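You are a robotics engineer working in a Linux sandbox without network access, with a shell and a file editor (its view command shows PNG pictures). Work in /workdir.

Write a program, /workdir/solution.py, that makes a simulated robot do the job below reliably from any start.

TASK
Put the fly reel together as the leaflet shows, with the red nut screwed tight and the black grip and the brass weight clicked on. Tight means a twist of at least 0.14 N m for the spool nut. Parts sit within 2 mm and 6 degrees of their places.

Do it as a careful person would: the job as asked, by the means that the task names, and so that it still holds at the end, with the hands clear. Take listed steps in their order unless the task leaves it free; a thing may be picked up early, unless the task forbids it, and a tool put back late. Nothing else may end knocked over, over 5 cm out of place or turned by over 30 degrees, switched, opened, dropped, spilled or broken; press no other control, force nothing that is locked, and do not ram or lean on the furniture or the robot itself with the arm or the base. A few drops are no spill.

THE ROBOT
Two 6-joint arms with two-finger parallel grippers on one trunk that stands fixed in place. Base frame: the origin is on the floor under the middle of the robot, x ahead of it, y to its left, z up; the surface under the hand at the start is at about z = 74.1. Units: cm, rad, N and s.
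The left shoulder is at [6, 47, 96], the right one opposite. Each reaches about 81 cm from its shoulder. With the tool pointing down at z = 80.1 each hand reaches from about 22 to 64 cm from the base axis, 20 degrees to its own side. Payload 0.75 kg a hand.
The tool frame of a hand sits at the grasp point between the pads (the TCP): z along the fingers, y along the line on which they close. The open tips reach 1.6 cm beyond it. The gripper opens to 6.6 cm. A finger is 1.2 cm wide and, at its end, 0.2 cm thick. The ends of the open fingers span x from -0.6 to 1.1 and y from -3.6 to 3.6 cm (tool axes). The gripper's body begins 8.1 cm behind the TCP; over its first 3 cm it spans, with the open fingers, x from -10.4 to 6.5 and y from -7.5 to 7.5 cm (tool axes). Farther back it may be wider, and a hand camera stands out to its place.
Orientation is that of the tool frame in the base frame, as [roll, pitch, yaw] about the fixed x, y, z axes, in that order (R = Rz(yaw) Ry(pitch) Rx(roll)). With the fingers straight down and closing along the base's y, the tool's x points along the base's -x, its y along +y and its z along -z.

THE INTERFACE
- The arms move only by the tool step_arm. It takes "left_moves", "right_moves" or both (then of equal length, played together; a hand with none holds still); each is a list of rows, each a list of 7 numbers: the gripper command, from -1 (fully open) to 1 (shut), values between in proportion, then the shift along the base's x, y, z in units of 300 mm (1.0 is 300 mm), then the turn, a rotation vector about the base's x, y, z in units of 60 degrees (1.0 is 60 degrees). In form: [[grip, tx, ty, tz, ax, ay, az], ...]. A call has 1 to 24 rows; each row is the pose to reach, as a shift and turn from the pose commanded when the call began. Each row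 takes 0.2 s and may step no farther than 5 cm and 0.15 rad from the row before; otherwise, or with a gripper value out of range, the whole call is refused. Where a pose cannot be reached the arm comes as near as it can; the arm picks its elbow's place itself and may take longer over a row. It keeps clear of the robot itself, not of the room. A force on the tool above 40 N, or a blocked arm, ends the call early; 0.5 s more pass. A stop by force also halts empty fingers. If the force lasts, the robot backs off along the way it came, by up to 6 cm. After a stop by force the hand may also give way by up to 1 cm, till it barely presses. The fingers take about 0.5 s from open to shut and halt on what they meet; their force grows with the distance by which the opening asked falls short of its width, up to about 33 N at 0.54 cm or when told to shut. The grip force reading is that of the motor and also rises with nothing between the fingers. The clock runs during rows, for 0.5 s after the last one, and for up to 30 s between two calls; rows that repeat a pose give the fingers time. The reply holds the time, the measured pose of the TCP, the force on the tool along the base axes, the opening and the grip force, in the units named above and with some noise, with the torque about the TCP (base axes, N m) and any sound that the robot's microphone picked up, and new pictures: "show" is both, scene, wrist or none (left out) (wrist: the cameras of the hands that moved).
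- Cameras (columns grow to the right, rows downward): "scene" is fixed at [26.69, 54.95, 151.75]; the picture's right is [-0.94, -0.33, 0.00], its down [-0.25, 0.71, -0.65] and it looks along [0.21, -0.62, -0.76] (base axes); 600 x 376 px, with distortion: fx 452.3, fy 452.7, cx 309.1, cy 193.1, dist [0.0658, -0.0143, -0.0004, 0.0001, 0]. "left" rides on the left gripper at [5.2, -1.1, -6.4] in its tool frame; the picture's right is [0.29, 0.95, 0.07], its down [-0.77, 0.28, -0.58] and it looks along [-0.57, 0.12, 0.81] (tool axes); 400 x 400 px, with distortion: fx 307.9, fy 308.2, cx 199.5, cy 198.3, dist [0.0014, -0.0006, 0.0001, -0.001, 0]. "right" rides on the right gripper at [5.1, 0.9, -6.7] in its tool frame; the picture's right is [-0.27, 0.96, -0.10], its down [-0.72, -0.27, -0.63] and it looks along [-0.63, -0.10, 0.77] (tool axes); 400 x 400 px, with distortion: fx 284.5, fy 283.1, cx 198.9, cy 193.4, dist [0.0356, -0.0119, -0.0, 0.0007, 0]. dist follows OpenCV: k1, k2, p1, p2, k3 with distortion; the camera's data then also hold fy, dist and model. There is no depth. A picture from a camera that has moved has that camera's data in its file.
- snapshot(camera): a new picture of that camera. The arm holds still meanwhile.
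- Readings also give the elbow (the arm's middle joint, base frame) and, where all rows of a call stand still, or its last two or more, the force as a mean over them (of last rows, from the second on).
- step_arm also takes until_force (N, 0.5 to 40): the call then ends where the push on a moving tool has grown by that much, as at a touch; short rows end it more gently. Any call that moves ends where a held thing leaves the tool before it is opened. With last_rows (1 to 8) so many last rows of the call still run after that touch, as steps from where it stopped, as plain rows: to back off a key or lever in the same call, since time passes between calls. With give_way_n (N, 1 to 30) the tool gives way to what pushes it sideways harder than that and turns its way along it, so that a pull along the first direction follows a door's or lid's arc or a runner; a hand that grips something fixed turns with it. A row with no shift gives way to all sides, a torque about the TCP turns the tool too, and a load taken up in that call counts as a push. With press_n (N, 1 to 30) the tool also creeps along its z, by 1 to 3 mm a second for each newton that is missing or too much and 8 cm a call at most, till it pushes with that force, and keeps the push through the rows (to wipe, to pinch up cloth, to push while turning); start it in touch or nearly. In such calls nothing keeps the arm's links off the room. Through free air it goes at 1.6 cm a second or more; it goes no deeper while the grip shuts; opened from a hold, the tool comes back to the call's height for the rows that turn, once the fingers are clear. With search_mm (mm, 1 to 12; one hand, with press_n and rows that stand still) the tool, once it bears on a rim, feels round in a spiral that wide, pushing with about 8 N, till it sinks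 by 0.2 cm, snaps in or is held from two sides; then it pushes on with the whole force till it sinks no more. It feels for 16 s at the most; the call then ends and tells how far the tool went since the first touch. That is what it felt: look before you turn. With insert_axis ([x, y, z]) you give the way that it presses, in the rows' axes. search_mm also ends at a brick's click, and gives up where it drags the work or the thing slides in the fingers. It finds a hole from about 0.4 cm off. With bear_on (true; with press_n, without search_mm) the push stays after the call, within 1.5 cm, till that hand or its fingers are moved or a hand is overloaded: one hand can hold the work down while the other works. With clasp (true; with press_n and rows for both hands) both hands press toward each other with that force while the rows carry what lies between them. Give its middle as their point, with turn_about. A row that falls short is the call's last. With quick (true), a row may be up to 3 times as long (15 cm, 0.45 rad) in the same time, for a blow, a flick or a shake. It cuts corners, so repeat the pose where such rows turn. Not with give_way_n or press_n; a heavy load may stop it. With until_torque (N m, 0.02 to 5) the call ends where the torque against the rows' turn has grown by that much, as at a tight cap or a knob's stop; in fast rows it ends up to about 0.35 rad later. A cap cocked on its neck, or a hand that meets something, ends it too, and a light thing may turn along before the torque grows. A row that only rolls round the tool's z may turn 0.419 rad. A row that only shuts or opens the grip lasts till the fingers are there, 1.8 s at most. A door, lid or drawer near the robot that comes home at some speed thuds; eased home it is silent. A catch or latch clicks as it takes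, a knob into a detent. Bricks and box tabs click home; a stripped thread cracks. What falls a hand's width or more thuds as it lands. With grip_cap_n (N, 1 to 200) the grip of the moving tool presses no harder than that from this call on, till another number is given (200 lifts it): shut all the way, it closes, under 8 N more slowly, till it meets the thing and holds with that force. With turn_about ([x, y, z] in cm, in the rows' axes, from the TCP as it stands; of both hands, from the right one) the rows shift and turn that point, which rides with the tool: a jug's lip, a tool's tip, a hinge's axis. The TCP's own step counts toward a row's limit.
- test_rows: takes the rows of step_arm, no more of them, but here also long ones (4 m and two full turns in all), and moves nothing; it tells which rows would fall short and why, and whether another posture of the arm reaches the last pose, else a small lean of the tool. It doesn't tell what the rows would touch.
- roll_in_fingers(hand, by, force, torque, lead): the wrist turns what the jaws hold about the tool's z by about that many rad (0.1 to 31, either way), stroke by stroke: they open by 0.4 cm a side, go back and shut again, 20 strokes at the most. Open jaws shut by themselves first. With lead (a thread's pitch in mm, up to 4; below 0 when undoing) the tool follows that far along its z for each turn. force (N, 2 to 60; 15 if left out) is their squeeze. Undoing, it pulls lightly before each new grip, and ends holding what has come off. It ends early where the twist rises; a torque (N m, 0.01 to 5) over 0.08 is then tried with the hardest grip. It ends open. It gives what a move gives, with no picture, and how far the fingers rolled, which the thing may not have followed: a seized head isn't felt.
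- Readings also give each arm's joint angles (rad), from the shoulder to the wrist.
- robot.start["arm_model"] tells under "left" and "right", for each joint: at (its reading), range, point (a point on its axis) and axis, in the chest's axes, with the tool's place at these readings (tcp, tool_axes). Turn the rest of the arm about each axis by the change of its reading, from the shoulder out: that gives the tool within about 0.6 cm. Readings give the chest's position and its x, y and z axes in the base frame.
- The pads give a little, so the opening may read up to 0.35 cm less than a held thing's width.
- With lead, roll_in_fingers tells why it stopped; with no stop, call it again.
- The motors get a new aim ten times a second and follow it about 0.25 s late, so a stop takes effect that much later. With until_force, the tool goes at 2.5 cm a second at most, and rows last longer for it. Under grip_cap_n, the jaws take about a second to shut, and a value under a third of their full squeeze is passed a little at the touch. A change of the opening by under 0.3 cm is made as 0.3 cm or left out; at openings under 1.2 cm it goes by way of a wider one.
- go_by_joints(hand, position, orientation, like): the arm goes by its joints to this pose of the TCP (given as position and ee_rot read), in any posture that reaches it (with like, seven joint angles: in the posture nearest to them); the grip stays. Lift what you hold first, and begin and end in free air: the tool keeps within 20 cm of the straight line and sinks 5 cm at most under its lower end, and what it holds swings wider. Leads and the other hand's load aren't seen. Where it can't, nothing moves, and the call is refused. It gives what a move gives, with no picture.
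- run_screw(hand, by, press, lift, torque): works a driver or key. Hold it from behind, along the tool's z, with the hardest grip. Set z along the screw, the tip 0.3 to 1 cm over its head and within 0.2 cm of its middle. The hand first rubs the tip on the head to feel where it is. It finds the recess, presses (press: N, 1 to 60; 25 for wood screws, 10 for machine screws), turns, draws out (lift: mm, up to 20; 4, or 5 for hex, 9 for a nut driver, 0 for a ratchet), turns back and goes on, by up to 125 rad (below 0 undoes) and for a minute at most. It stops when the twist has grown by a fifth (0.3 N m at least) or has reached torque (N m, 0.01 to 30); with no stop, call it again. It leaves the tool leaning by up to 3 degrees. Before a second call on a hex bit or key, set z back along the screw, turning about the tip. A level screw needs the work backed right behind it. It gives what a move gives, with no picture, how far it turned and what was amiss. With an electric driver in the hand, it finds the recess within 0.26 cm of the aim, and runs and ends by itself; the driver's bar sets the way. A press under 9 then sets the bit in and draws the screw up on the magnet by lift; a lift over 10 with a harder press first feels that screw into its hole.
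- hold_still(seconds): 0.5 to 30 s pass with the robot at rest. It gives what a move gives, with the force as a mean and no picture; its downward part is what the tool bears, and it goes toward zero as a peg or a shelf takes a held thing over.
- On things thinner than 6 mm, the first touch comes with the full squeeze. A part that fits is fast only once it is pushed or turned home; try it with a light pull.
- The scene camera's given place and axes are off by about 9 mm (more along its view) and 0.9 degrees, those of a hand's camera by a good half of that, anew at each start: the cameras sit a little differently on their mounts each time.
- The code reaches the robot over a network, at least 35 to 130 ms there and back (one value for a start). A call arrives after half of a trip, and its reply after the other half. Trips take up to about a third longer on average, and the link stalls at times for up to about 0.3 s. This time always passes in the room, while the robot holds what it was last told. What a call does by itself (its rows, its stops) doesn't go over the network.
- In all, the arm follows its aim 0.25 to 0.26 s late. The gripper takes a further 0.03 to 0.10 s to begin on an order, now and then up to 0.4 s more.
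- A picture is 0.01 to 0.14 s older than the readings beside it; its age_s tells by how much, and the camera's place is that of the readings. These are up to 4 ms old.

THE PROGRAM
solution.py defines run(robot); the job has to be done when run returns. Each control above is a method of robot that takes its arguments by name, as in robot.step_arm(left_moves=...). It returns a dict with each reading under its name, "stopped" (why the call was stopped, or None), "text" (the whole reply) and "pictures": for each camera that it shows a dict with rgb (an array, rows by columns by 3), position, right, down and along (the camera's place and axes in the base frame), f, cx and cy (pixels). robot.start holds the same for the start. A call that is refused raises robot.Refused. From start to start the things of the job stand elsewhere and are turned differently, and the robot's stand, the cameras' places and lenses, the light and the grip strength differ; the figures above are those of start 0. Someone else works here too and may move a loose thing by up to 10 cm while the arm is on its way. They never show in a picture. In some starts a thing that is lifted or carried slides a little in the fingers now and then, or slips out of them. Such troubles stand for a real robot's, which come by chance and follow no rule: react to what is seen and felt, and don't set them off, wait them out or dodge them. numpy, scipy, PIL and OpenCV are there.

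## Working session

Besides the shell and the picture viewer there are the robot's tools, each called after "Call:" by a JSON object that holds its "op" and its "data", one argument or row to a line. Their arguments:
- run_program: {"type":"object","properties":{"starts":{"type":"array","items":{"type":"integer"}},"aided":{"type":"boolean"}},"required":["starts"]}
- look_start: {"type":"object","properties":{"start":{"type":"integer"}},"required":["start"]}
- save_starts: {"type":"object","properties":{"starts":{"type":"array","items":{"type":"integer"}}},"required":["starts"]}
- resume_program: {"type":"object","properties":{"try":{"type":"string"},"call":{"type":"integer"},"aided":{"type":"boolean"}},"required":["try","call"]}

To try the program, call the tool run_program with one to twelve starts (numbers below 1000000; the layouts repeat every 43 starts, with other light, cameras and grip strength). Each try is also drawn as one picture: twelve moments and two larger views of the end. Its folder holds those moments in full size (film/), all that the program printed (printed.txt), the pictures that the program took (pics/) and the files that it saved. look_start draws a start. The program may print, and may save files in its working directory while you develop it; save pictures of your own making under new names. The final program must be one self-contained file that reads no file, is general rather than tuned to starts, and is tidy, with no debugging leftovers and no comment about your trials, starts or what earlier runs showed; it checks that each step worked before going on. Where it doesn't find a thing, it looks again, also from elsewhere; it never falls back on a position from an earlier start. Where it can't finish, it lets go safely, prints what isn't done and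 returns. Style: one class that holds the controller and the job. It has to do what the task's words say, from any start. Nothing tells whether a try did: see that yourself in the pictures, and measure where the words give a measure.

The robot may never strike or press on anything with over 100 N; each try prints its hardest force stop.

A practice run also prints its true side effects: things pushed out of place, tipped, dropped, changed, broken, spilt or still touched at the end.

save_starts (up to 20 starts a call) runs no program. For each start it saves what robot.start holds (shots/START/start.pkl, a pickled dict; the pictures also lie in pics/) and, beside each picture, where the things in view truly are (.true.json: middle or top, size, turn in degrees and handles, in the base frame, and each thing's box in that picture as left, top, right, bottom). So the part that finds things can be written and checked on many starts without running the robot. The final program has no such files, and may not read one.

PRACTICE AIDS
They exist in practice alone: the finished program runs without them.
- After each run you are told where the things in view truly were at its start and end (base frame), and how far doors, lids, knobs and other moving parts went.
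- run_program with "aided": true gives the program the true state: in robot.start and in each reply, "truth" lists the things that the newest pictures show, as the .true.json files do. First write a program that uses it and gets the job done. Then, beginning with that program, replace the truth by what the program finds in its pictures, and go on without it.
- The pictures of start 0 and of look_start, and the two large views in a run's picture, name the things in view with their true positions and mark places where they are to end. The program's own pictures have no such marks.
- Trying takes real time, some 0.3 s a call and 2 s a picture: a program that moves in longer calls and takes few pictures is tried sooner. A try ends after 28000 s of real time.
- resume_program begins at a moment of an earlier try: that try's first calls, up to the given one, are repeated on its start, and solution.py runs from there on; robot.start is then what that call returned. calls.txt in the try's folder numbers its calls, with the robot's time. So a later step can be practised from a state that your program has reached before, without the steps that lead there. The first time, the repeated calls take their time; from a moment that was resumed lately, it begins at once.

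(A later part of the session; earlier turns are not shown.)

```bash
cd /workdir && cat src/60_job.py src/30_motion.py
```

```text
    # ------------------------------------------------------------ the job

    def survey(self):
        """Calibrate cameras and arms, and find everything on the table."""
        shots = self.scan()
        for hand in HANDS:
            self.fit_mount(hand, [shot for shot in shots if shot["hand"] == hand])
        guess = self.places["frame"] = greenest([self.view(shot) for shot in shots], self.level)
        self.sightings, self.misfit = [], 0.0
        for shot in shots:
            if trace(self.view(shot), SHAPES["frame"], guess)[3] > 0.6:
                self.sight(shot)
        for hand in HANDS[::-1]:
            visited = []
            for _ in range(8):
                vantages = self.vantages(hand, point(self.places["frame"]), 22)
                apart = [norm((vantages["q"] - q) * (1, 1, 0.7, 1, 1, 0.4), axis=1) for q in [self.joints(hand), *visited]]
                self.sight(self.look_from(hand, vantages, 0.25 * apart[0] - np.min(apart, axis=0) * bool(visited)))
                visited.append(self.joints(hand))
        if len(self.sightings) < 8:
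            raise RuntimeError("the frame was not seen well enough")
        self.review()
        self.take_stock(self.scan() if self.sightings[-1]["stay"] else shots)
        self.review()
        DEBUG('survey', self.misfit, len(self.sightings), check=("frame", self.places["frame"]))

    def place_frame(self):
        """Move the frame to where both hands reach it well, unless it is there already."""
        costs = self.free_spots("frame", point(self.places["frame"]))[1]
        DEBUG('station', costs[-1], costs.min())
        if costs[-1] > costs.min() + 1.5 + self.setbacks:
            self.move("frame")
            self.find_reel()

    def put_on(self, name):
        """Take a loose part and leave it on its peg."""
        hand, self.snapped = self.fetch(name), False
        if name == "nut":
            self.start_nut(hand)
        else:
            self.thread(hand)
        if name in PUSH_FITS:
            self.press(hand, name, self.holding_at(hand, self.seat(name, beyond(SLID[name], 0.6))), 19)
        self.release(hand)
        self.withdraw(hand)

    def fit(self, name):
        """Bring a part home on its peg, and see that it is."""
        height = self.gauge(name) if self.on_reel(name) or name not in self.places else None
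        if height is None:
            if not self.built:
                self.place_frame()
            self.put_on(name)
            height = self.gauge(name)
        if height is None:
            raise RuntimeError(f"the {name} is not on its peg")
        if name == "nut":
            self.tighten(height)
            height = self.gauge(name)
        elif height > HOME or name in PUSH_FITS and not self.snapped:
            self.push_home(name, height)
            height = self.gauge(name)
        if height is None or height > HOME:
            raise RuntimeError(f"the {name} is not home")
        if name in CLICK_ON and not self.snapped and self.setbacks < 2:
            raise RuntimeError(f"the {name} was not heard to click on")
        self.built.append(name)
        self.snapped = False

    def true_up(self):
        """Turn the spool by its hub until grip and weight stand to the frame's foot as the leaflet shows."""
        shape = SHAPES["spool"]
        for _ in range(4):
            self.find_foot()
            spool = self.places["spool"]
            angle = np.clip(wrap(heading(spool[:, 0]) - heading(self.places["frame"][:, 0])), -2, 2)
            DEBUG('true_up', np.degrees(angle))
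            if abs(angle) < 0.035 + 0.02 * self.setbacks:
                return
            hand, ahead = self.reel_hand()
            yaw = min(heading(spool[:, 0]) + np.array([0, np.pi]), key=lambda yaw: abs(wrap(yaw - angle / 2 - ahead)))
            tool = pose(hand_turn(yaw, 0), point(spool, z=shape["hold"] + 0.1)) @ inv(PINCH)
            self.jaws[hand] = shape["width"] + 2
            self.travel(hand, shift(z=6) @ tool)
            self.line(hand, shift(z=2.5) @ tool, show="wrist")
            self.line(hand, shift(*self.track("spool", [self.shot(hand)])) @ tool)
            if abs(self.set_jaws(hand, 0) - shape["width"]) < 0.2:
                self.twist(hand, angle, 3)
            self.set_jaws(hand, shape["width"] + 2)
            self.withdraw(hand)
        raise RuntimeError("the spool does not stay as it is turned")

    def let_go(self):
        """Leave whatever a hand holds on its peg or on the table, and draw the hands back."""
        for hand in HANDS:
            self.settle(hand)
            if not self.holds(hand):
                self.held.pop(hand, None)
            elif self.on_peg(hand):
                self.release(hand)
            else:
                self.put_aside(hand)
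            if self.room(hand, self.tool(hand)).min() < 1.5 and self.tool(hand)[2, 3] < self.level + 9:
                self.set_jaws(hand, self.reply[hand + "_grip_width"] + 0.6)
                self.withdraw(hand)

    def park(self):
        self.let_go()
        for hand in HANDS:
            self.travel(hand, PARKED[hand])

    def attempt(self, step, *names):
        """Do a step, and after a setback tidy up and try again; tells whether it worked in the end."""
        for self.setbacks in range(6):
            try:
                if self.setbacks:
                    self.let_go()
                    if step not in (self.survey, self.park):
                        self.find_reel()
                step(*names)
                return True
            except (RuntimeError, self.robot.Refused) as trouble:
                print(f"Setback: {trouble}.")
        return False

    def run(self):
        for hand in HANDS:
            self.settle(hand)
        if self.attempt(self.survey):
            for name in PEGS:
                DEBUG('=====', name, state=self)
                if not self.attempt(self.fit, name):
                    break
            else:
                DEBUG('=====', 'true_up', state=self)
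                self.attempt(self.true_up)
        self.attempt(self.park)
        missing = [name for name in PEGS if name not in self.built]
        print("Not done: " + ", ".join(missing) if missing else "The reel is put together.")


def run(robot):
    ReelJob(robot).run()
class ReelJob:
    """The controller of both arms, what it knows of the table, and the steps of the job.

    A step that goes wrong raises RuntimeError and is then tried afresh.
    """

    def __init__(self, robot):
        self.robot, self.reply = robot, robot.start
        self.arm, self.errors, self.mount, self.aim = {}, {}, {}, {}
        for hand in HANDS:
            picture = robot.start["pictures"][hand]
            camera = pose(np.transpose([picture[axis] for axis in ("right", "down", "along")]), picture["position"])
            self.arm[hand], self.errors[hand] = read_arm(robot.start, hand), 0 * ERROR_SIZES
            self.mount[hand] = inv(read_tool(robot.start, hand)) @ camera
        self.jaws = dict.fromkeys(HANDS, WIDE)
        self.level = 74.4                  # height of the mat, until it is measured
        self.shapes = dict(SHAPES)
        self.places = {"trunk": shift()}   # poses of the things that are not in a hand
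        self.held = {}                     # hand: name of a part and its pose in the tool's axes
        self.built = []                    # the parts that are on their pegs
        self.mistaken = []                 # name and spot, where a close look did not show that part
        self.snapped = False               # whether the part in work was heard to click on
        self.sightings, self.misfit = [], 0.0
        self.setbacks, self.dice = 0, np.random.default_rng(0)

    # ------------------------------------------------------------ moving

    def read(self, hand):
        return joint_angles(self.arm[hand], read_tool(self.reply, hand))

    def joints(self, hand):
        read = self.read(hand)
        return read + misreading(self.arm[hand], read, self.errors[hand])

    def tool(self, hand):
        return tool_pose(self.arm[hand], self.joints(hand))

    def settle(self, hand):
        """Command the pose that the arm stands at, so that the rows' origin is known."""
        read = self.read(hand)
        aim = self.aim[hand] = tool_pose(self.arm[hand], read - trailing(self.arm[hand], read, 0))
        try:
            self.reply = self.robot.go_by_joints(
                hand=hand, position=aim[:3, 3].tolist(), like=list(self.reply[hand + "_joint angles"]),
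                orientation=Rotation.from_matrix(aim[:3, :3]).as_euler("xyz").tolist())
        except self.robot.Refused:
            self.aim[hand] = read_tool(self.reply, hand)

    def send(self, hand, aims, show="none"):
        """Play commanded poses as rows of step_arm."""
        poses = [self.aim[hand]]
        for aim in aims:
            poses += list(between(poses[-1], aim, steps_for(poses[-1], aim, 4.5, 0.145)))
        for first in range(1, len(poses), 21):
            origin, batch = poses[first - 1], poses[first:first + 21]
            rows = [[1 - 2 * self.jaws[hand] / WIDE, *(aim - origin)[:3, 3] / 30,
                     *spin_of(aim[:3, :3] @ origin[:3, :3].T) * 3 / np.pi] for aim in batch]
            self.reply = self.robot.step_arm(**{hand + "_moves": np.array(rows).tolist()},
                                             show=show if first + 21 >= len(poses) else "none")
            self.snapped |= "snap" in self.reply["text"]
            self.aim[hand] = batch[-1]
            if self.reply["stopped"] or "short by" in self.reply["text"]:
                why = self.reply["stopped"] or "it fell short"
                self.settle(hand)
                raise RuntimeError(f"the {hand} arm stopped ({why})")

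    def follow(self, hand, path, push=0.0, rest=0, show="none"):
        """Go through true joint angles, allowing for friction, and bear down with a force if asked."""
        arm, errors, path = self.arm[hand], self.errors[hand], np.array(path)
        if not np.isfinite(path).all():
            raise RuntimeError(f"the {hand} arm does not reach that far")
        read = path - misreading(arm, path - misreading(arm, path, errors), errors)
        way = np.clip(np.diff(np.vstack([self.read(hand), read]), axis=0) / 0.002, -1, 1)
        if push:
            way[:, 1:3] = 1, 0
        aims = list(tool_pose(arm, read - trailing(arm, read, way) + push * yielding(arm, read[-1])))
        self.send(hand, aims + aims[-1:] * (rest + (show != "none")), show)

    def line(self, hand, goal, stride=0.7, **how):
        start = self.tool(hand)
        self.follow(hand, joint_angles(self.arm[hand], between(start, goal, steps_for(start, goal, stride))), **how)

    def set_jaws(self, hand, opening, show="none"):
        self.jaws[hand] = min(opening, WIDE)
        self.send(hand, [self.aim[hand]] * 2, show)
        return self.reply[hand + "_grip_width"]

    def gaps(self, points, but=()):
        """How far points are from the nearest thing; until the leaflet is found, all that lies far ahead counts."""
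        gaps = [distance_to(self.shapes[name], carry(inv(place), points))
                for name, place in self.places.items() if name not in but]
        if "leaflet" not in self.places:
            front, rise = max(self.places.get("frame", shift())[0, 3] + 7, 46), points[..., 2] - self.level
            gaps.append(np.maximum((front - points[..., 0]) * np.cos(SLOPE) + rise * np.sin(SLOPE), rise - 27))
        return np.min(gaps, axis=0)

    def room(self, hand, tools, opening=WIDE, but=()):
        """For each tool pose, the gaps around the balls that stand for the hand and for what it holds."""
        finger = np.array(FINGER_BALLS) + (0, opening / 2, 0, 0)
        balls = [*finger, *finger * (1, -1, 1, 1), *HAND_BALLS, (*point(self.mount[hand], z=-2), 2.2)]
        if hand in self.held:
            name, grasp = self.held[hand]
            radius = SHAPES[name]["radius"]
            rim = about(2, np.arange(8) * np.pi / 4) @ (0.75 * radius, 0, 0.2 * radius)
            balls += [(*spot, 0.4 * radius) for spot in carry(grasp, rim) if name not in but]
        balls = np.array(balls)
        q = joint_angles(self.arm[hand], tools)
        read = tool_pose(self.arm[hand], q - misreading(self.arm[hand], q, self.errors[hand]))
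        guard = distance_to(TRUNK_GUARD, carry(read, balls[:, :3]))
        return np.fmin(self.gaps(carry(tools, balls[:, :3]), but), guard) - balls[:, 3]

    def travel(self, hand, goal, show="none"):
        """Swing to a pose by the joints, drawing the arm in as far as the things in between require."""
        other = HANDS[hand == "left"]
        if goal is not PARKED[hand] and norm((self.tool(other) - PARKED[other])[:3, 3]) > 8:
            self.travel(other, PARKED[other])
        arm = self.arm[hand]
        ends = np.array([self.joints(hand), joint_angles(arm, goal)])
        if not np.isfinite(ends).all():
            raise RuntimeError(f"the {hand} arm does not reach that far")
        inward = (joint_angles(arm, PARKED[hand]) - ends) * (0, 1, 1, 1, 1, 0)
        ways = []
        for shares in itertools.product((0, 0.12, 0.3, 0.6, 1), repeat=2):
            stops = np.array([ends[0], *ends + inward * np.c_[list(shares)], ends[1]])
            tools = tool_pose(arm, stops)
            counts = [max(steps_for(tools[i], tools[i + 1], 3), int(np.abs(stops[i + 1] - stops[i]).max() / 0.12))
                      for i in range(3)]
            path = np.vstack([np.linspace(stops[i], stops[i + 1], counts[i] + 1)[1:]
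                              for i in range(3) if i == 1 or shares[i // 2]])
            gap = self.room(hand, tool_pose(arm, path), self.reply[hand + "_grip_width"]).min()
            ways.append((len(path) - 60 * min(gap, 2), path))
        self.follow(hand, min(ways, key=lambda way: way[0])[1], show=show)

    def lower(self, hand, goal, stride):
        """Go straight down to a pose in steps; gives how far above it something holds the tool up, or zero."""
        height = (self.tool(hand) - goal)[2, 3]
        for step in np.linspace(height, 0, int(abs(height) / stride) + 2)[1:]:
            self.line(hand, shift(z=step) @ goal, 0.6 * stride)
            height = (self.tool(hand) - goal)[2, 3]
            DEBUG('lower', step, (self.tool(hand) - shift(z=step) @ goal)[:3, 3], self.reply[hand + "_contact_force"])
            if height > step + (0.25 if self.reply[hand + "_contact_force"][2] > 5.5 else 0.4):
                return height
        return 0.0

    def circle(self, hand, centre, radius, sink=0.0, twist=0.0, push=0.0):
        """Wiggle the tool about a pose, in rounds that widen and close again."""
        steps = np.arange(1, 21)
        sizes = np.minimum(np.minimum(steps / 5, (20 - steps) / 4), 1)
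        offsets = np.c_[radius * sizes * np.cos(steps), radius * sizes * np.sin(steps), -sink * steps / 20]
        tools = turned(centre, about(2, twist * sizes * np.sin(1.7 * steps)), point(centre @ PINCH))
        self.follow(hand, joint_angles(self.arm[hand], pose(np.eye(3), offsets) @ tools), push)

    def press(self, hand, name, goal, most):
        """Push a part down towards a tool pose, harder whenever it stalls, until it clicks on or sits firmly."""
        force, stalled = 7.0, False
        for _ in range(40):
            x, y, height = point(self.tool(hand) - goal)
            if height < 0.15 and name not in CLICK_ON:
                most = min(most, force + 4 * (force < 20))
            if force > most or height < -0.7 or self.snapped:
                break
            aim = shift(-0.7 * x, -0.7 * y, height) @ goal
            if stalled and name not in CLICK_ON and height > 0.3:
                self.circle(hand, aim, 0.25, twist=0.08, push=force)
            else:
                self.line(hand, aim, push=force, rest=1)
            DEBUG('press', force, (self.tool(hand) - goal)[:3, 3], self.reply[hand + "_contact_force"])
            stalled = height - (self.tool(hand) - goal)[2, 3] < 0.2
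            force += 4 * stalled

    def reaches(self, spot):
        """How far a point is from each shoulder, seen from above."""
        return np.array([norm((spot - self.arm[hand]["shoulder"])[..., :2], axis=-1) for hand in HANDS])

    def reel_hand(self):
        """The hand whose shoulder is nearer to the reel, and the way it heads to get there."""
        hand = HANDS[self.reaches(point(self.places["frame"])).argmin()]
        return hand, heading(point(self.places["frame"]) - self.arm[hand]["shoulder"])
```

```bash
cd /workdir && cat src/05_shapes.py; cat dev/g.py dev/sub.py dev/vd.py dev/log.py
```

```text
# ---------------------------------------------------------------- the things, each from its foot

def lathed(*profile, bore, marks=(), through=True, **more):
    """A round part from its (radius, height) profile and the circles that show on its ends."""
    (foot, _), (head, height) = profile[0], profile[-1]
    rings = [(0, 0, radius, 0) for radius in (foot, bore, *marks)]
    rings += [(0, 0, radius, height) for radius in ((head, bore, *marks) if through else (head,))]
    solid = [(0, 0, 0, min(low[0], high[0]), low[1], high[1]) for low, high in zip(profile, profile[1:])]
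    return dict(rings=rings, flanks=[(0, 0, *profile)], solid=solid, radius=max(profile)[0], height=height,
                bore=bore, through=through, **more)


def discs(circle, radius, z, hours):
    return [(circle * np.cos(hour * np.pi / 6), circle * np.sin(hour * np.pi / 6), radius, z) for hour in hours]


def rectangle(x, y, z):
    corners = [(x[0], y[0], z), (x[1], y[0], z), (x[1], y[1], z), (x[0], y[1], z)]
    return list(zip(corners, corners[1:] + corners[:1]))


# Edges: rings (x, y, radius, z), flanks (x, y, profile) and lines. Bodies: solid tubes
# (x, y, inner radius, outer radius, foot, top) and boxes (corner, corner). The fingers take
# a part at the height `hold`, where they read `width`.
SHAPES = {
    "frame": dict(
        rings=discs(3.7, 0.585, 0.4, range(12)) + [(0, 0, 5.3, 2), (0, 0, 5.08, 2), (0, 0, 5.3, 0.2)],
        flanks=[(0, 0, (0.39, 1), (0.39, 4.85)), (0, 0, (0.27, 5.1), (0.27, 5.7))],
        lines=rectangle((-3.15, 3.15), (6.56, 6.79), 1.79) + rectangle((-0.85, 0.85), (5.3, 6.5), 1.62)[1::2],
        solid=[(0, 0, 5.08, 5.3, 0.2, 2), (0, 0, 0, 5.3, 0.2, 0.4), (0, 0, 0, 0.385, 0, 5), (0, 0, 0, 0.265, 5, 5.8)],
        boxes=[((-3.15, 5.3, 0), (3.15, 6.8, 1.8))], radius=5.3, height=5.8, hold=3.9, width=0.72),
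    "spool": dict(
        rings=discs(3.1, 0.53, 2.4, (1, 2, 3, 4, 5, 7, 8, 9, 10, 11)) + [
            (0, 0, 4.7, 2.4), (0, 0, 4.7, 0.1), (0, 0, 1.6, 3.55), (0, 0, 0.5, 3.55),
            (3.6, 0, 0.72, 2.4), (-3.6, 0, 0.73, 2.4)],
        flanks=[(3.6, 0, (0.29, 2.4), (0.29, 4.2)), (-3.6, 0, (0.24, 2.4), (0.24, 3.15)),
                (0, 0, (1.6, 2.4), (1.6, 3.55))],
        solid=[(0, 0, 0, 4.7, 2.15, 2.4), (0, 0, 0, 4.7, 0.1, 0.35), (0, 0, 0, 4.1, 0.1, 2.4),
               (0, 0, 0, 1.6, 2.4, 3.55), (3.6, 0, 0, 0.29, 2.4, 4.3), (-3.6, 0, 0, 0.24, 2.4, 3.2)],
        radius=4.7, height=4.2, hold=3.0, width=2.98),
    "washer": lathed((2.3, 0), (2.3, 0.4), bore=0.42, hold=0.15, width=4.35),
    "gear": lathed((1.82, 0), (1.82, 0.5), bore=0.5, hold=0.18, width=3.5, toothed=True),
    "nut": lathed((1.31, 0), (1.31, 1.23), (1.06, 1.38), bore=0.3, through=False, hold=0.85, width=2.55),
    "bearing": lathed((0.895, 0), (0.895, 1.2), bore=0.5, marks=(0.6, 0.74), hold=0.65, width=1.63),
    "weight": lathed((0.68, 0), (0.66, 1.2), bore=0.26, through=False, hold=0.7, width=1.25),
    "grip": lathed((0.74, 0), (0.74, 1.86), (0.9, 2.31), (0.84, 2.65), bore=0.3, through=False, hold=1.95, width=1.62),
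    "rest": dict(lines=rectangle((-9.5, 9.5), (-3, 3), 0.6), radius=3, height=1.5,
                 boxes=[((-9.5, -3, 0), (9.5, 3, 0.6)), ((-9.5, -0.9, 0), (9.5, 0.9, 1.5))]),
    "mat": dict(lines=rectangle((-13, 13), (-27, 27), 0), boxes=[((-99, -99, -9), (99, 99, 0))]),
    "trunk": dict(boxes=[((-30, -60, 0), (TRUNK_FRONT, 60, TRUNK_TOP))]),
}
TRUNK_GUARD = dict(boxes=[((-30, -60, 0), (17.9, 60, 85.3))])  # where the robot won't let its hands go

# The parts in the leaflet's order, each with its peg: what bears the peg, the peg's x there,
# the height of its tip, and that of the part's foot when it is home.
PEGS = {"washer": ("frame", 0, 5.8, 0.4), "gear": ("frame", 0, 5.8, 0.8), "bearing": ("frame", 0, 5.8, 1.3),
        "spool": ("frame", 0, 5.8, 1.35), "nut": ("spool", 0, 4.5, 3.65), "grip": ("spool", 3.6, 4.3, 2.45),
        "weight": ("spool", -3.6, 3.2, 2.45)}
# How far above its home a part is when it has slid down its peg as far as the fingers take it without force.
SLID = {"washer": 0.25, "gear": 0.25, "bearing": 3.8, "spool": 0.15, "nut": 0.6, "grip": 0.4, "weight": 0.15}
CLICK_ON = ("grip", "weight")
PUSH_FITS = ("bearing", *CLICK_ON)

# Bounds on a part's colour, as log(red / green) and log(green / blue).
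GREY, BRASS = ((-0.22, -0.25), (0.25, 0.3)), ((-0.1, 0.25), (0.5, 3))
TINTS = {"frame": ((-3, -0.1), (-0.15, 1)), "spool": ((-0.2, -0.2), (0.45, 0.5)), "washer": ((0, 0.1), (0.65, 1.2)),
         "gear": ((-0.1, -0.1), (0.5, 3)), "nut": ((0.55, -1), (4, 2)), "bearing": GREY, "weight": BRASS, "grip": GREY}

# The hand in the tool's axes; a finger's y counts outward from its pad.
FINGER_EDGES = [((-0.09, 0.02, 1.67), (0.58, 0.02, 1.67)), ((-0.28, 0.04, 1.48), (-1.9, 0.5, -3)),
                ((0.8, 0.25, 1.56), (1.32, 1.38, -1))]
FINGER_FACETS = [((0.08, 0.26, -0.2), (-0.95, 0.54, -3)), ((0.13, 0.26, -0.2), (0.32, 0.61, -2)),
                 ((0.68, 0.39, 1), (1.18, 0.89, -2))]
FINGER_CORNERS = [(-0.3, -0.06, 1.76), (0.86, -0.06, 1.76), (0.86, 0.3, 1.76), (1.45, 1.5, -1), (1.45, -0.06, -1),
                  (-2.5, 0.4, -4.3), (2.7, 0, -4), (2.7, 2.8, -4), (-2, 2.8, -4)]
FINGER_BALLS = [(0, 0.1, 1.5, 0.2), (0.57, 0.1, 1.5, 0.2), (-0.15, 0.27, 0.9, 0.35), (0.6, 0.27, 0.9, 0.35),
                (-0.35, 0.45, 0, 0.52), (0.65, 0.45, 0, 0.52), (-0.55, 0.7, -1.2, 0.75), (0.7, 0.7, -1.2, 0.75),
                (-0.9, 1.1, -3, 1.15), (1.1, 1.1, -3, 1.15), (-1.2, 1.3, -5.3, 1.6), (1.9, 1.3, -5.3, 1.6)]
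HAND_BALLS = [(0, -5.8, -9.3, 2.1), (0, 5.8, -9.3, 2.1), (0, -2, -11, 3.8), (0, 2, -11, 3.8), (0, 0, -16, 3.5),
              (0, 0, -21, 4.5), (-9.3, 0, -12.3, 3), (-5.5, 0, -12.5, 2.5)]


import glob,pickle,sys,time
exec(compile(''.join(open(f).read() for f in sorted(glob.glob('/workdir/src/*.py'))),'/workdir/solution.py','exec'))
np.set_printoptions(precision=2,suppress=True,linewidth=200)
from mont import *
def log(name):
    f=open(sorted(glob.glob(f'/workdir/runs/{name}/log.pkl'))[-1],'rb');L=[]
    while 1:
        try:L.append(pickle.load(f))
        except Exception:return L
NM={'reel frame':'frame','cork washer':'washer','click gear':'gear','ball bearing':'bearing','line spool':'spool','spool nut':'nut','crank grip':'grip','counterweight':'weight','washer rest':'rest','rubber work mat':'mat','fly reel leaflet':'leaflet'}
def truth(L):
    T={}
    for c in L:
        if isinstance(c[2],dict):
            for t in c[2].get('truth') or []:T[NM.get(t['name'],t['name'])]=t
    return T
def pics(L): return [(i,c[2]) for i,c in enumerate(L) if i and isinstance(c[2],dict) and c[2].get('pictures')]
QUIET=[0]
KEPT=[0]
def DEBUG(*a,keep=None,check=None,state=None):
    if keep is not None:KEPT[0]=keep
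    elif not QUIET[0]:print('  ',*[('%.2f'%x if isinstance(x,(float,np.floating)) else x) for x in a])
class Fake:
    def __init__(s,L):s.start=L[0][2]
def job(name):
    L=log(name);j=ReelJob(Fake(L));S=[]
    for i,o in pics(L):
        j.reply=o;s=j.shot(list(o['pictures'])[0]);s['i']=i;s['truth']={NM.get(t['name']):t for t in o.get('truth') or []};S.append(s)
    return j,S,L
def draw(V,sh,T,k=3,r=100):
    ims=[]
    for s in V:
        uv=trace(s,sh,T,2)[1]
        if not len(uv):continue
        u=np.round((uv.min(0)+uv.max(0))/2)-.5;im=cv2.resize(np.clip(cv2.getRectSubPix(s['rgb'],(r,r),tuple(u))*1.2,0,255).astype(np.uint8),None,fx=k,fy=k,interpolation=cv2.INTER_CUBIC)
        for p in (uv-u+r/2)*k-.5:cv2.circle(im,tuple(np.round(p).astype(int)),int(k>2),(0,255,255),-1)
        ims.append(lab(im[::-1,::-1],s.get('i','')))
    return ims
STARTS=['018_start22','018_start38']+['019_start%d'%s for s in(0,5,7,10,14,17,18,23,28,30,32,36)]
def pick(all=None):
    a=sys.argv[1:];all=all or STARTS
    if a in(['A'],['B']):QUIET[0]=1;return all[a==['B']::2]
    QUIET[0]=not a
    return a or all
def checks(name):
    f=open(f'/workdir/runs/{name}/checks.pkl','rb');L=[]
    while 1:
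        try:L.append(pickle.load(f)[1])
        except Exception:return L
def restored(name,n=0):
    L=log(name);j=ReelJob(Fake(L));fs=sorted(glob.glob(f'/workdir/runs/{name}/state_*.pkl'),key=lambda f:int(f.split('_')[-1][:-4]))
    f=([f for f in fs if int(f.split('_')[-1][:-4])<=n] or fs[:1])[-1];j.__dict__.update(pickle.load(open(f,'rb')));return j,L
def shots_before(j,L,n,k):
    S=[]
    for i,o in [p for p in pics(L) if p[0]<=n][-k:]:
        j.reply=o;S.append(dict(j.shot(list(o['pictures'])[0]),i=i,truth={NM.get(t['name']):t for t in o.get('truth') or []}))
    return S
def states(name):
    f=open(f'/workdir/runs/{name}/states.pkl','rb');S={}
    while 1:
        try:n,d=pickle.load(f);S[n]=d
        except Exception:return S
def at(L,S,n):
    import copy
    j=ReelJob(Fake(L));j.__dict__.update(copy.deepcopy(S[n]));j.shapes={**j.shapes,**SHAPES};j.reply=L[n][2];return j
def true_err(L,n,name,P):
    for m in range(n,max(n-4,0),-1):
        for t in (L[m][2].get('truth') if isinstance(L[m][2],dict) else None) or []:
            if NM.get(t['name'])==name:return point(P,0,.75*(name=='frame'),SHAPES[name]['height']/2)-t['centre'],t
    return None,None
RUNS=['024_start0','024_start5']+['025_start%d'%s for s in (7,10,14,17,22,28)]
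import glob
def sub(a,b,n=1):
    hit=[f for f in sorted(glob.glob('/workdir/src/*.py')) if a in open(f).read()]
    assert hit and (n==0 or sum(open(f).read().count(a) for f in hit)==n),(hit,a)
    for f in hit:
        s=open(f).read();open(f,'w').write(s.replace(a,b))
def redef(name,text):
    """replace the def (method or function) called name"""
    import re
    for f in sorted(glob.glob('/workdir/src/*.py')):
        s=open(f).read();m=re.search(r'^( *)def %s\('%name,s,re.M)
        if m:
            e=re.compile(r'\n\n+(?= {0,%d}\S)|\n*\Z'%len(m[1])).search(s,m.end())
            open(f,'w').write(s[:m.start()]+text.strip('\n')+s[e.start():]);return
    raise KeyError(name)
# verdict of aided runs from the last truth
from g import *
for d in sorted(sum([glob.glob('/workdir/runs/%s*/states.pkl'%p) for p in sys.argv[1:]],[])):
    R=d.split('/')[-2];L=log(R);T=truth(L);D=open(f'/workdir/runs/{R}/debug.txt').read()
    if len(L)<100:continue
    f=T['frame'];F=pose(about(2,np.radians(f['yaw'])),f['centre'])@shift(0,-.75,0)
    want=dict(washer=(0,-2.33),gear=(0,-1.88),bearing=(0,-1.03),spool=(0,.55),nut=(0,2.85),grip=(3.6,2.27),weight=(-3.6,1.45))
    e={n:norm(point(inv(F),*T[n]['centre'])-(x,0,z)) for n,(x,z) in want.items()}
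    M=[c[2][[k for k in c[1] if k.endswith('moves')][0][:-6]+'_moment'][2] for c in L if 'stroke' in c[3] and isinstance(c[2],dict)]
    Fm=max(norm(c[2][h+'_contact_force']) for c in L if isinstance(c[2],dict) and 'left_contact_force' in c[2] for h in HANDS)
    heard=[l.split('heard:')[1].strip(" ']\n") for l in D.split('\n') if 'heard' in l]
    print(R,' '.join('%s%.2f/%d'%(n[:2],e[n],T[n]['tilt']) for n in want),'yaw%d'%(T['spool']['yaw']-f['yaw']),'Mz run %.2f last'%np.median(M),np.sort(M)[-3:],'F%.0f'%Fm,heard,'setbacks',D.count('Setback'))


# ---- DEV ONLY
import pickle, time, traceback
np.set_printoptions(precision=2, suppress=True, linewidth=200)
import builtins
def print(*a):
    with open('debug.txt','a') as f: builtins.print(*a,file=f)
    if str(a[0]).startswith(('Not done','The reel','cpu')): builtins.print(*a)
class Tap:
    def __init__(s, robot):
        s.r = robot; s.Refused = robot.Refused; s.start = robot.start; s.f = open('log.pkl', 'wb'); s.g = open('checks.pkl', 'wb'); s.n = 0; s.T = {}; s.h = open('states.pkl', 'wb'); s.job = None
        s.keep('start', {}, robot.start)
    def keep(s, name, k, o):
        if isinstance(o, dict):
            for t in o.get('truth') or []: s.T[t['name']] = dict(t, n=s.n)
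            o = {a: b for a, b in o.items() if a not in ('left', 'right', 'scene')}
        st = [f.name for f in traceback.extract_stack()[:-2] if f.filename.endswith('solution.py')]
        pickle.dump((name, k, o, st), s.f); s.f.flush()
    def __getattr__(s, name):
        def call(**k):
            s.n += 1
            try: o = getattr(s.r, name)(**k)
            except s.Refused as e:
                print('REFUSED', s.n, name, e); s.keep(name, k, str(e)); raise
            s.keep(name, k, o)
            if o.get('pictures') and s.job: pickle.dump((s.n, {a: b for a, b in s.job.__dict__.items() if a not in ('robot', 'reply', 'sightings')}), s.h); s.h.flush()
            x = [l for l in o['text'].split('\n') if not l.startswith(('left_', 'right_', 'chest', 'time_s', 'left joints', 'right joints', 'stops so far'))]
            if x and name != 'test_rows': print('   #', s.n, x)
            return o
        return call
NM={'frame':'reel frame','washer':'cork washer','gear':'click gear','bearing':'ball bearing','spool':'line spool','nut':'spool nut','grip':'crank grip','weight':'counterweight'}
TAP=[None]
def DEBUG(*a, keep=None, check=None, state=None):
    tap=TAP[0]
    if keep is not None: return
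    a=list(a)
    if state is not None:
        d={k:v for k,v in state.__dict__.items() if k not in('robot','reply','sightings')}
        pickle.dump(d,open('state_%d.pkl'%tap.n,'wb')); a+=['t',state.reply.get('time_s'),'cpu',time.process_time()]
    if check is not None and check[1] is not None:
        n,P=check;t=tap.T.get(NM[n]);c=point(P,0,.75*(n=='frame'),SHAPES[n]['height']/2)
        pickle.dump(('check',dict(n=tap.n,what=a[:1],name=n,place=P),None,[]),tap.g);tap.g.flush()
        if t: a+=['| TRUE'+'?'*(tap.n-t['n']>3),n,c-t['centre'],'tilt %.0f/%d'%(np.degrees(np.arccos(np.clip(P[2,2],-1,1))),t['tilt'])]+['dyaw %.0f'%np.degrees(wrap(heading(P[:,0])-np.radians(t['yaw'])))]*(n in('frame','spool'))
        else: a+=['| at',n,c,'tilt %.0f'%np.degrees(np.arccos(np.clip(P[2,2],-1,1)))]
    print(tap.n,*[('%.2f'%x if isinstance(x,(float,np.floating)) else np.array(x) if isinstance(x,list) and x and not isinstance(x[0],list) else x) for x in a])
GO = [ReelJob.run]
def run(robot):
    t = time.process_time(); tap = TAP[0] = Tap(robot); tap.job = ReelJob(tap); GO[0](tap.job); print('cpu %.0f calls %d' % (time.process_time() - t, tap.n))
```

```bash
cd /workdir && cat src/10_geometry.py | sed -n 1,215p
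```

```text
# ---------------------------------------------------------------- poses and arm kinematics

def spin(vector):
    return Rotation.from_rotvec(np.asarray(vector, float)).as_matrix()


def spin_of(matrix):
    return Rotation.from_matrix(matrix).as_rotvec()


def about(axis, angle):
    """Rotation matrices about a coordinate axis, for one angle or an array of them."""
    angle = np.asarray(angle, float)
    i, j = (axis + 1) % 3, (axis + 2) % 3
    out = np.zeros(angle.shape + (3, 3))
    out[..., axis, axis] = 1
    out[..., i, i] = out[..., j, j] = np.cos(angle)
    out[..., j, i] = np.sin(angle)
    out[..., i, j] = -np.sin(angle)
    return out


def pose(turn, place=(0, 0, 0)):
    turn, place = np.asarray(turn, float), np.asarray(place, float)
    out = np.zeros(np.broadcast_shapes(turn.shape[:-2], place.shape[:-1]) + (4, 4))
    out[..., :3, :3], out[..., :3, 3], out[..., 3, 3] = turn, place, 1
    return out


def shift(x=0.0, y=0.0, z=0.0):
    return pose(np.eye(3), (x, y, z))


def nudge(six):
    return pose(cv2.Rodrigues(np.array(six[3:], float))[0], six[:3])


def carry(at, points):
    return np.asarray(points, float) @ np.swapaxes(at[..., :3, :3], -1, -2) + at[..., None, :3, 3]


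def point(at, x=0.0, y=0.0, z=0.0):
    return (at @ np.array([x, y, z, 1.0]))[..., :3]


def wrap(angle):
    return (angle + np.pi) % (2 * np.pi) - np.pi


def heading(vector):
    return np.arctan2(vector[..., 1], vector[..., 0])


def hand_turn(yaw, lean):
    """The tool's axes with level jaws; a positive lean puts the fingers ahead and the camera low."""
    return about(2, yaw) @ about(1, np.pi - np.asarray(lean, float))


def grid(*axes):
    return np.stack(np.meshgrid(*axes, indexing="ij"), -1).reshape(-1, len(axes)).astype(float)


def spread(reach, step):
    return np.linspace(-reach, reach, 2 * int(np.ceil(reach / step)) + 1)


def best_of(scored):
    return max(scored, key=lambda entry: entry[0], default=(-np.inf, None))


def middle(shape, place):
    return point(place, z=shape.get("height", 0) / 2)


def half_height(shape, upright):
    """How high a resting part's middle lies, given the vertical share of its axis."""
    return shape["height"] / 2 if abs(upright) > 0.7 else shape["width"] / 2


def underside(shape, place):
    return middle(shape, place) - (0, 0, half_height(shape, place[2, 2]))


def lying(place):
    return abs(place[2, 2]) < 0.7


def span(shape, grasp):
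    """How wide the jaws stand on a part that has a pose in the tool's axes: across it, or from end to end."""
    return shape["height"] - 0.05 if abs(grasp[1, 2]) > 0.7 else shape["width"]


def turned(place, turn, centre):
    """A pose after a rotation about a point in the room."""
    return pose(turn, centre) @ shift(*-centre) @ place


def aligned(place, axis, towards, centre):
    """A pose after the small rotation about a point that brings an axis into another direction."""
    return turned(place, spin(np.cross(axis, towards)), centre)


def beyond(value, limit):
    return np.maximum(value - limit, 0)


def read_arm(start, hand):
    """Shoulder and link sizes from the robot's own description of the arm."""
    model = start["arm_model"][hand]
    joints = np.array(model["point"])
    upper = joints[3] - joints[1]
    ahead = np.cross(model["axis"][1], (0, 0, 1))
    return {"shoulder": joints[1] + start["chest position"], "upper": norm(upper),
            "crook": np.arctan2(upper @ ahead, upper[2]) - model["at"][1],
            "fore": norm(joints[5] - joints[3]), "hand": norm(model["tcp"] - joints[5]),
            "range": np.array(model["range"])[[0, 1, 3, 4, 5, 6]]}


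def tool_pose(arm, q):
    q = np.moveaxis(np.asarray(q, float), -1, 0)
    waist = about(2, q[0])
    fore = waist @ about(1, q[1] + q[2])
    tool = fore @ about(2, q[3]) @ about(1, q[4]) @ about(2, q[5])
    upper = waist @ about(1, q[1] + arm["crook"])
    reach = arm["upper"] * upper[..., 2] + arm["fore"] * fore[..., 2] + arm["hand"] * tool[..., 2]
    return pose(tool, arm["shoulder"] + reach)


def joint_angles(arm, tool):
    """Joint angles for tool poses, with the elbow up and the wrist bent down; NaN beyond reach."""
    wrist = tool[..., :3, 3] - arm["hand"] * tool[..., :3, 2] - arm["shoulder"]
    upper, fore, stretch = arm["upper"], arm["fore"], norm(wrist, axis=-1)
    with np.errstate(invalid="ignore"):
        elbow = np.arccos((stretch ** 2 - upper ** 2 - fore ** 2) / (2 * upper * fore))
    rise = np.arctan2(fore * np.sin(elbow), upper + fore * np.cos(elbow))
    q = [heading(wrist), np.arccos(wrist[..., 2] / stretch) - rise - arm["crook"], elbow + arm["crook"]]
    rest = np.swapaxes(about(2, q[0]) @ about(1, q[1] + q[2]), -1, -2) @ tool[..., :3, :3]
    q += [heading(rest[..., 2]), np.arccos(np.clip(rest[..., 2, 2], -1, 1)),
          np.arctan2(rest[..., 2, 1], -rest[..., 2, 0])]
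    return np.stack(q, -1)


def leeway(arm, q):
    """How far the joints are from their ends, from a stretched elbow and from a straight wrist."""
    low = np.maximum(arm["range"][:, 0], (-9, -9, arm["crook"] + 0.3, -9, 0.2, -9))
    room = np.minimum(q - low, arm["range"][:, 1] - q) - (0.1, 0.03, 0, 0.1, 0, 0.08)
    return np.nan_to_num(room.min(-1), nan=-1.0)


def levers(arm, q):
    """The share of the hand's weight that each joint bears, on a scale of about one."""
    q = np.moveaxis(np.asarray(q, float), -1, 0)
    slope = q[1] + q[2]
    ahead = np.sin(slope) * np.cos(q[4]) + np.cos(slope) * np.cos(q[3]) * np.sin(q[4])
    elbow = arm["fore"] * np.sin(slope) + 0.5 * arm["hand"] * ahead
    shoulder = elbow + arm["upper"] * np.sin(q[1] + arm["crook"])
    roll = -np.sin(slope) * np.sin(q[3]) * np.sin(q[4])
    bend = np.cos(slope) * np.sin(q[4]) + np.sin(slope) * np.cos(q[3]) * np.cos(q[4])
    return np.stack([0 * roll, shoulder / 50, elbow / 30, roll, bend, 0 * roll], -1)


def misreading(arm, q, errors):
    """True minus read joint angles: zero errors, a give under the arm's weight and a tilt of its base."""
    tilt = nudge((*arm["shoulder"], *errors[12:14], 0)) @ shift(*-arm["shoulder"])
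    return wrap(joint_angles(arm, tilt @ tool_pose(arm, q + errors[:6] + errors[6:12] * levers(arm, q))) - q)


def trailing(arm, q, way):
    """Read minus commanded joint angles after a move that ended in the given directions."""
    load = levers(arm, q)[..., 1:2] * (0, 1, 0, 0, 0, 0)
    return DROOP + 0.0267 * load - way * (FRICTION + 0.0138 * load)


def yielding(arm, q):
    """How far each joint's aim has to lie beyond it for each newton that the tool pushes down."""
    sink = tool_pose(arm, q)[2, 3] - tool_pose(arm, q + 1e-4 * np.eye(6))[:, 2, 3]
    return sink / 1e-4 / STIFFNESS


def read_tool(reply, hand):
    return pose(Rotation.from_euler("xyz", reply[hand + "_ee_rot"]).as_matrix(), reply[hand + "_position"])


def between(start, end, count):
    """Evenly spaced poses after the start, up to and with the end."""
    share = np.arange(1, count + 1)[:, None] / count
    turn = spin(share * spin_of(end[:3, :3] @ start[:3, :3].T)) @ start[:3, :3]
    return pose(turn, start[:3, 3] + share * (end - start)[:3, 3])


def steps_for(start, end, stride, swing=0.11):
    return int(max(norm((end - start)[:3, 3]) / stride, norm(spin_of(end[:3, :3] @ start[:3, :3].T)) / swing)) + 1


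def distance_to(shape, points):
    """Signed distance of points, given in a thing's own axes, from its body."""
    gaps = [np.maximum(low - points, points - high) for low, high in np.array(shape.get("boxes", ()))]
    for x, y, inner, outer, foot, top in shape.get("solid", ()):
        polar = np.stack([norm(points[..., :2] - (x, y), axis=-1), points[..., 2]], -1)
        gaps.append(np.maximum((inner or -outer, foot) - polar, polar - (outer, top)))
    return np.min([norm(np.maximum(gap, 0), axis=-1) + np.minimum(gap.max(-1), 0) for gap in gaps], axis=0)


PINCH = shift(0.28, 0, 1.3)  # where the fingertips hold a part, in the tool's axes
PARKED = {"left": pose(hand_turn(0, 0), (38, 40, 102)), "right": pose(hand_turn(0, 0), (38, -40, 102))}
CELL = 0.125
AREA = np.dstack(np.meshgrid(np.arange(14, 74, CELL), np.arange(-54, 50, CELL)))
```

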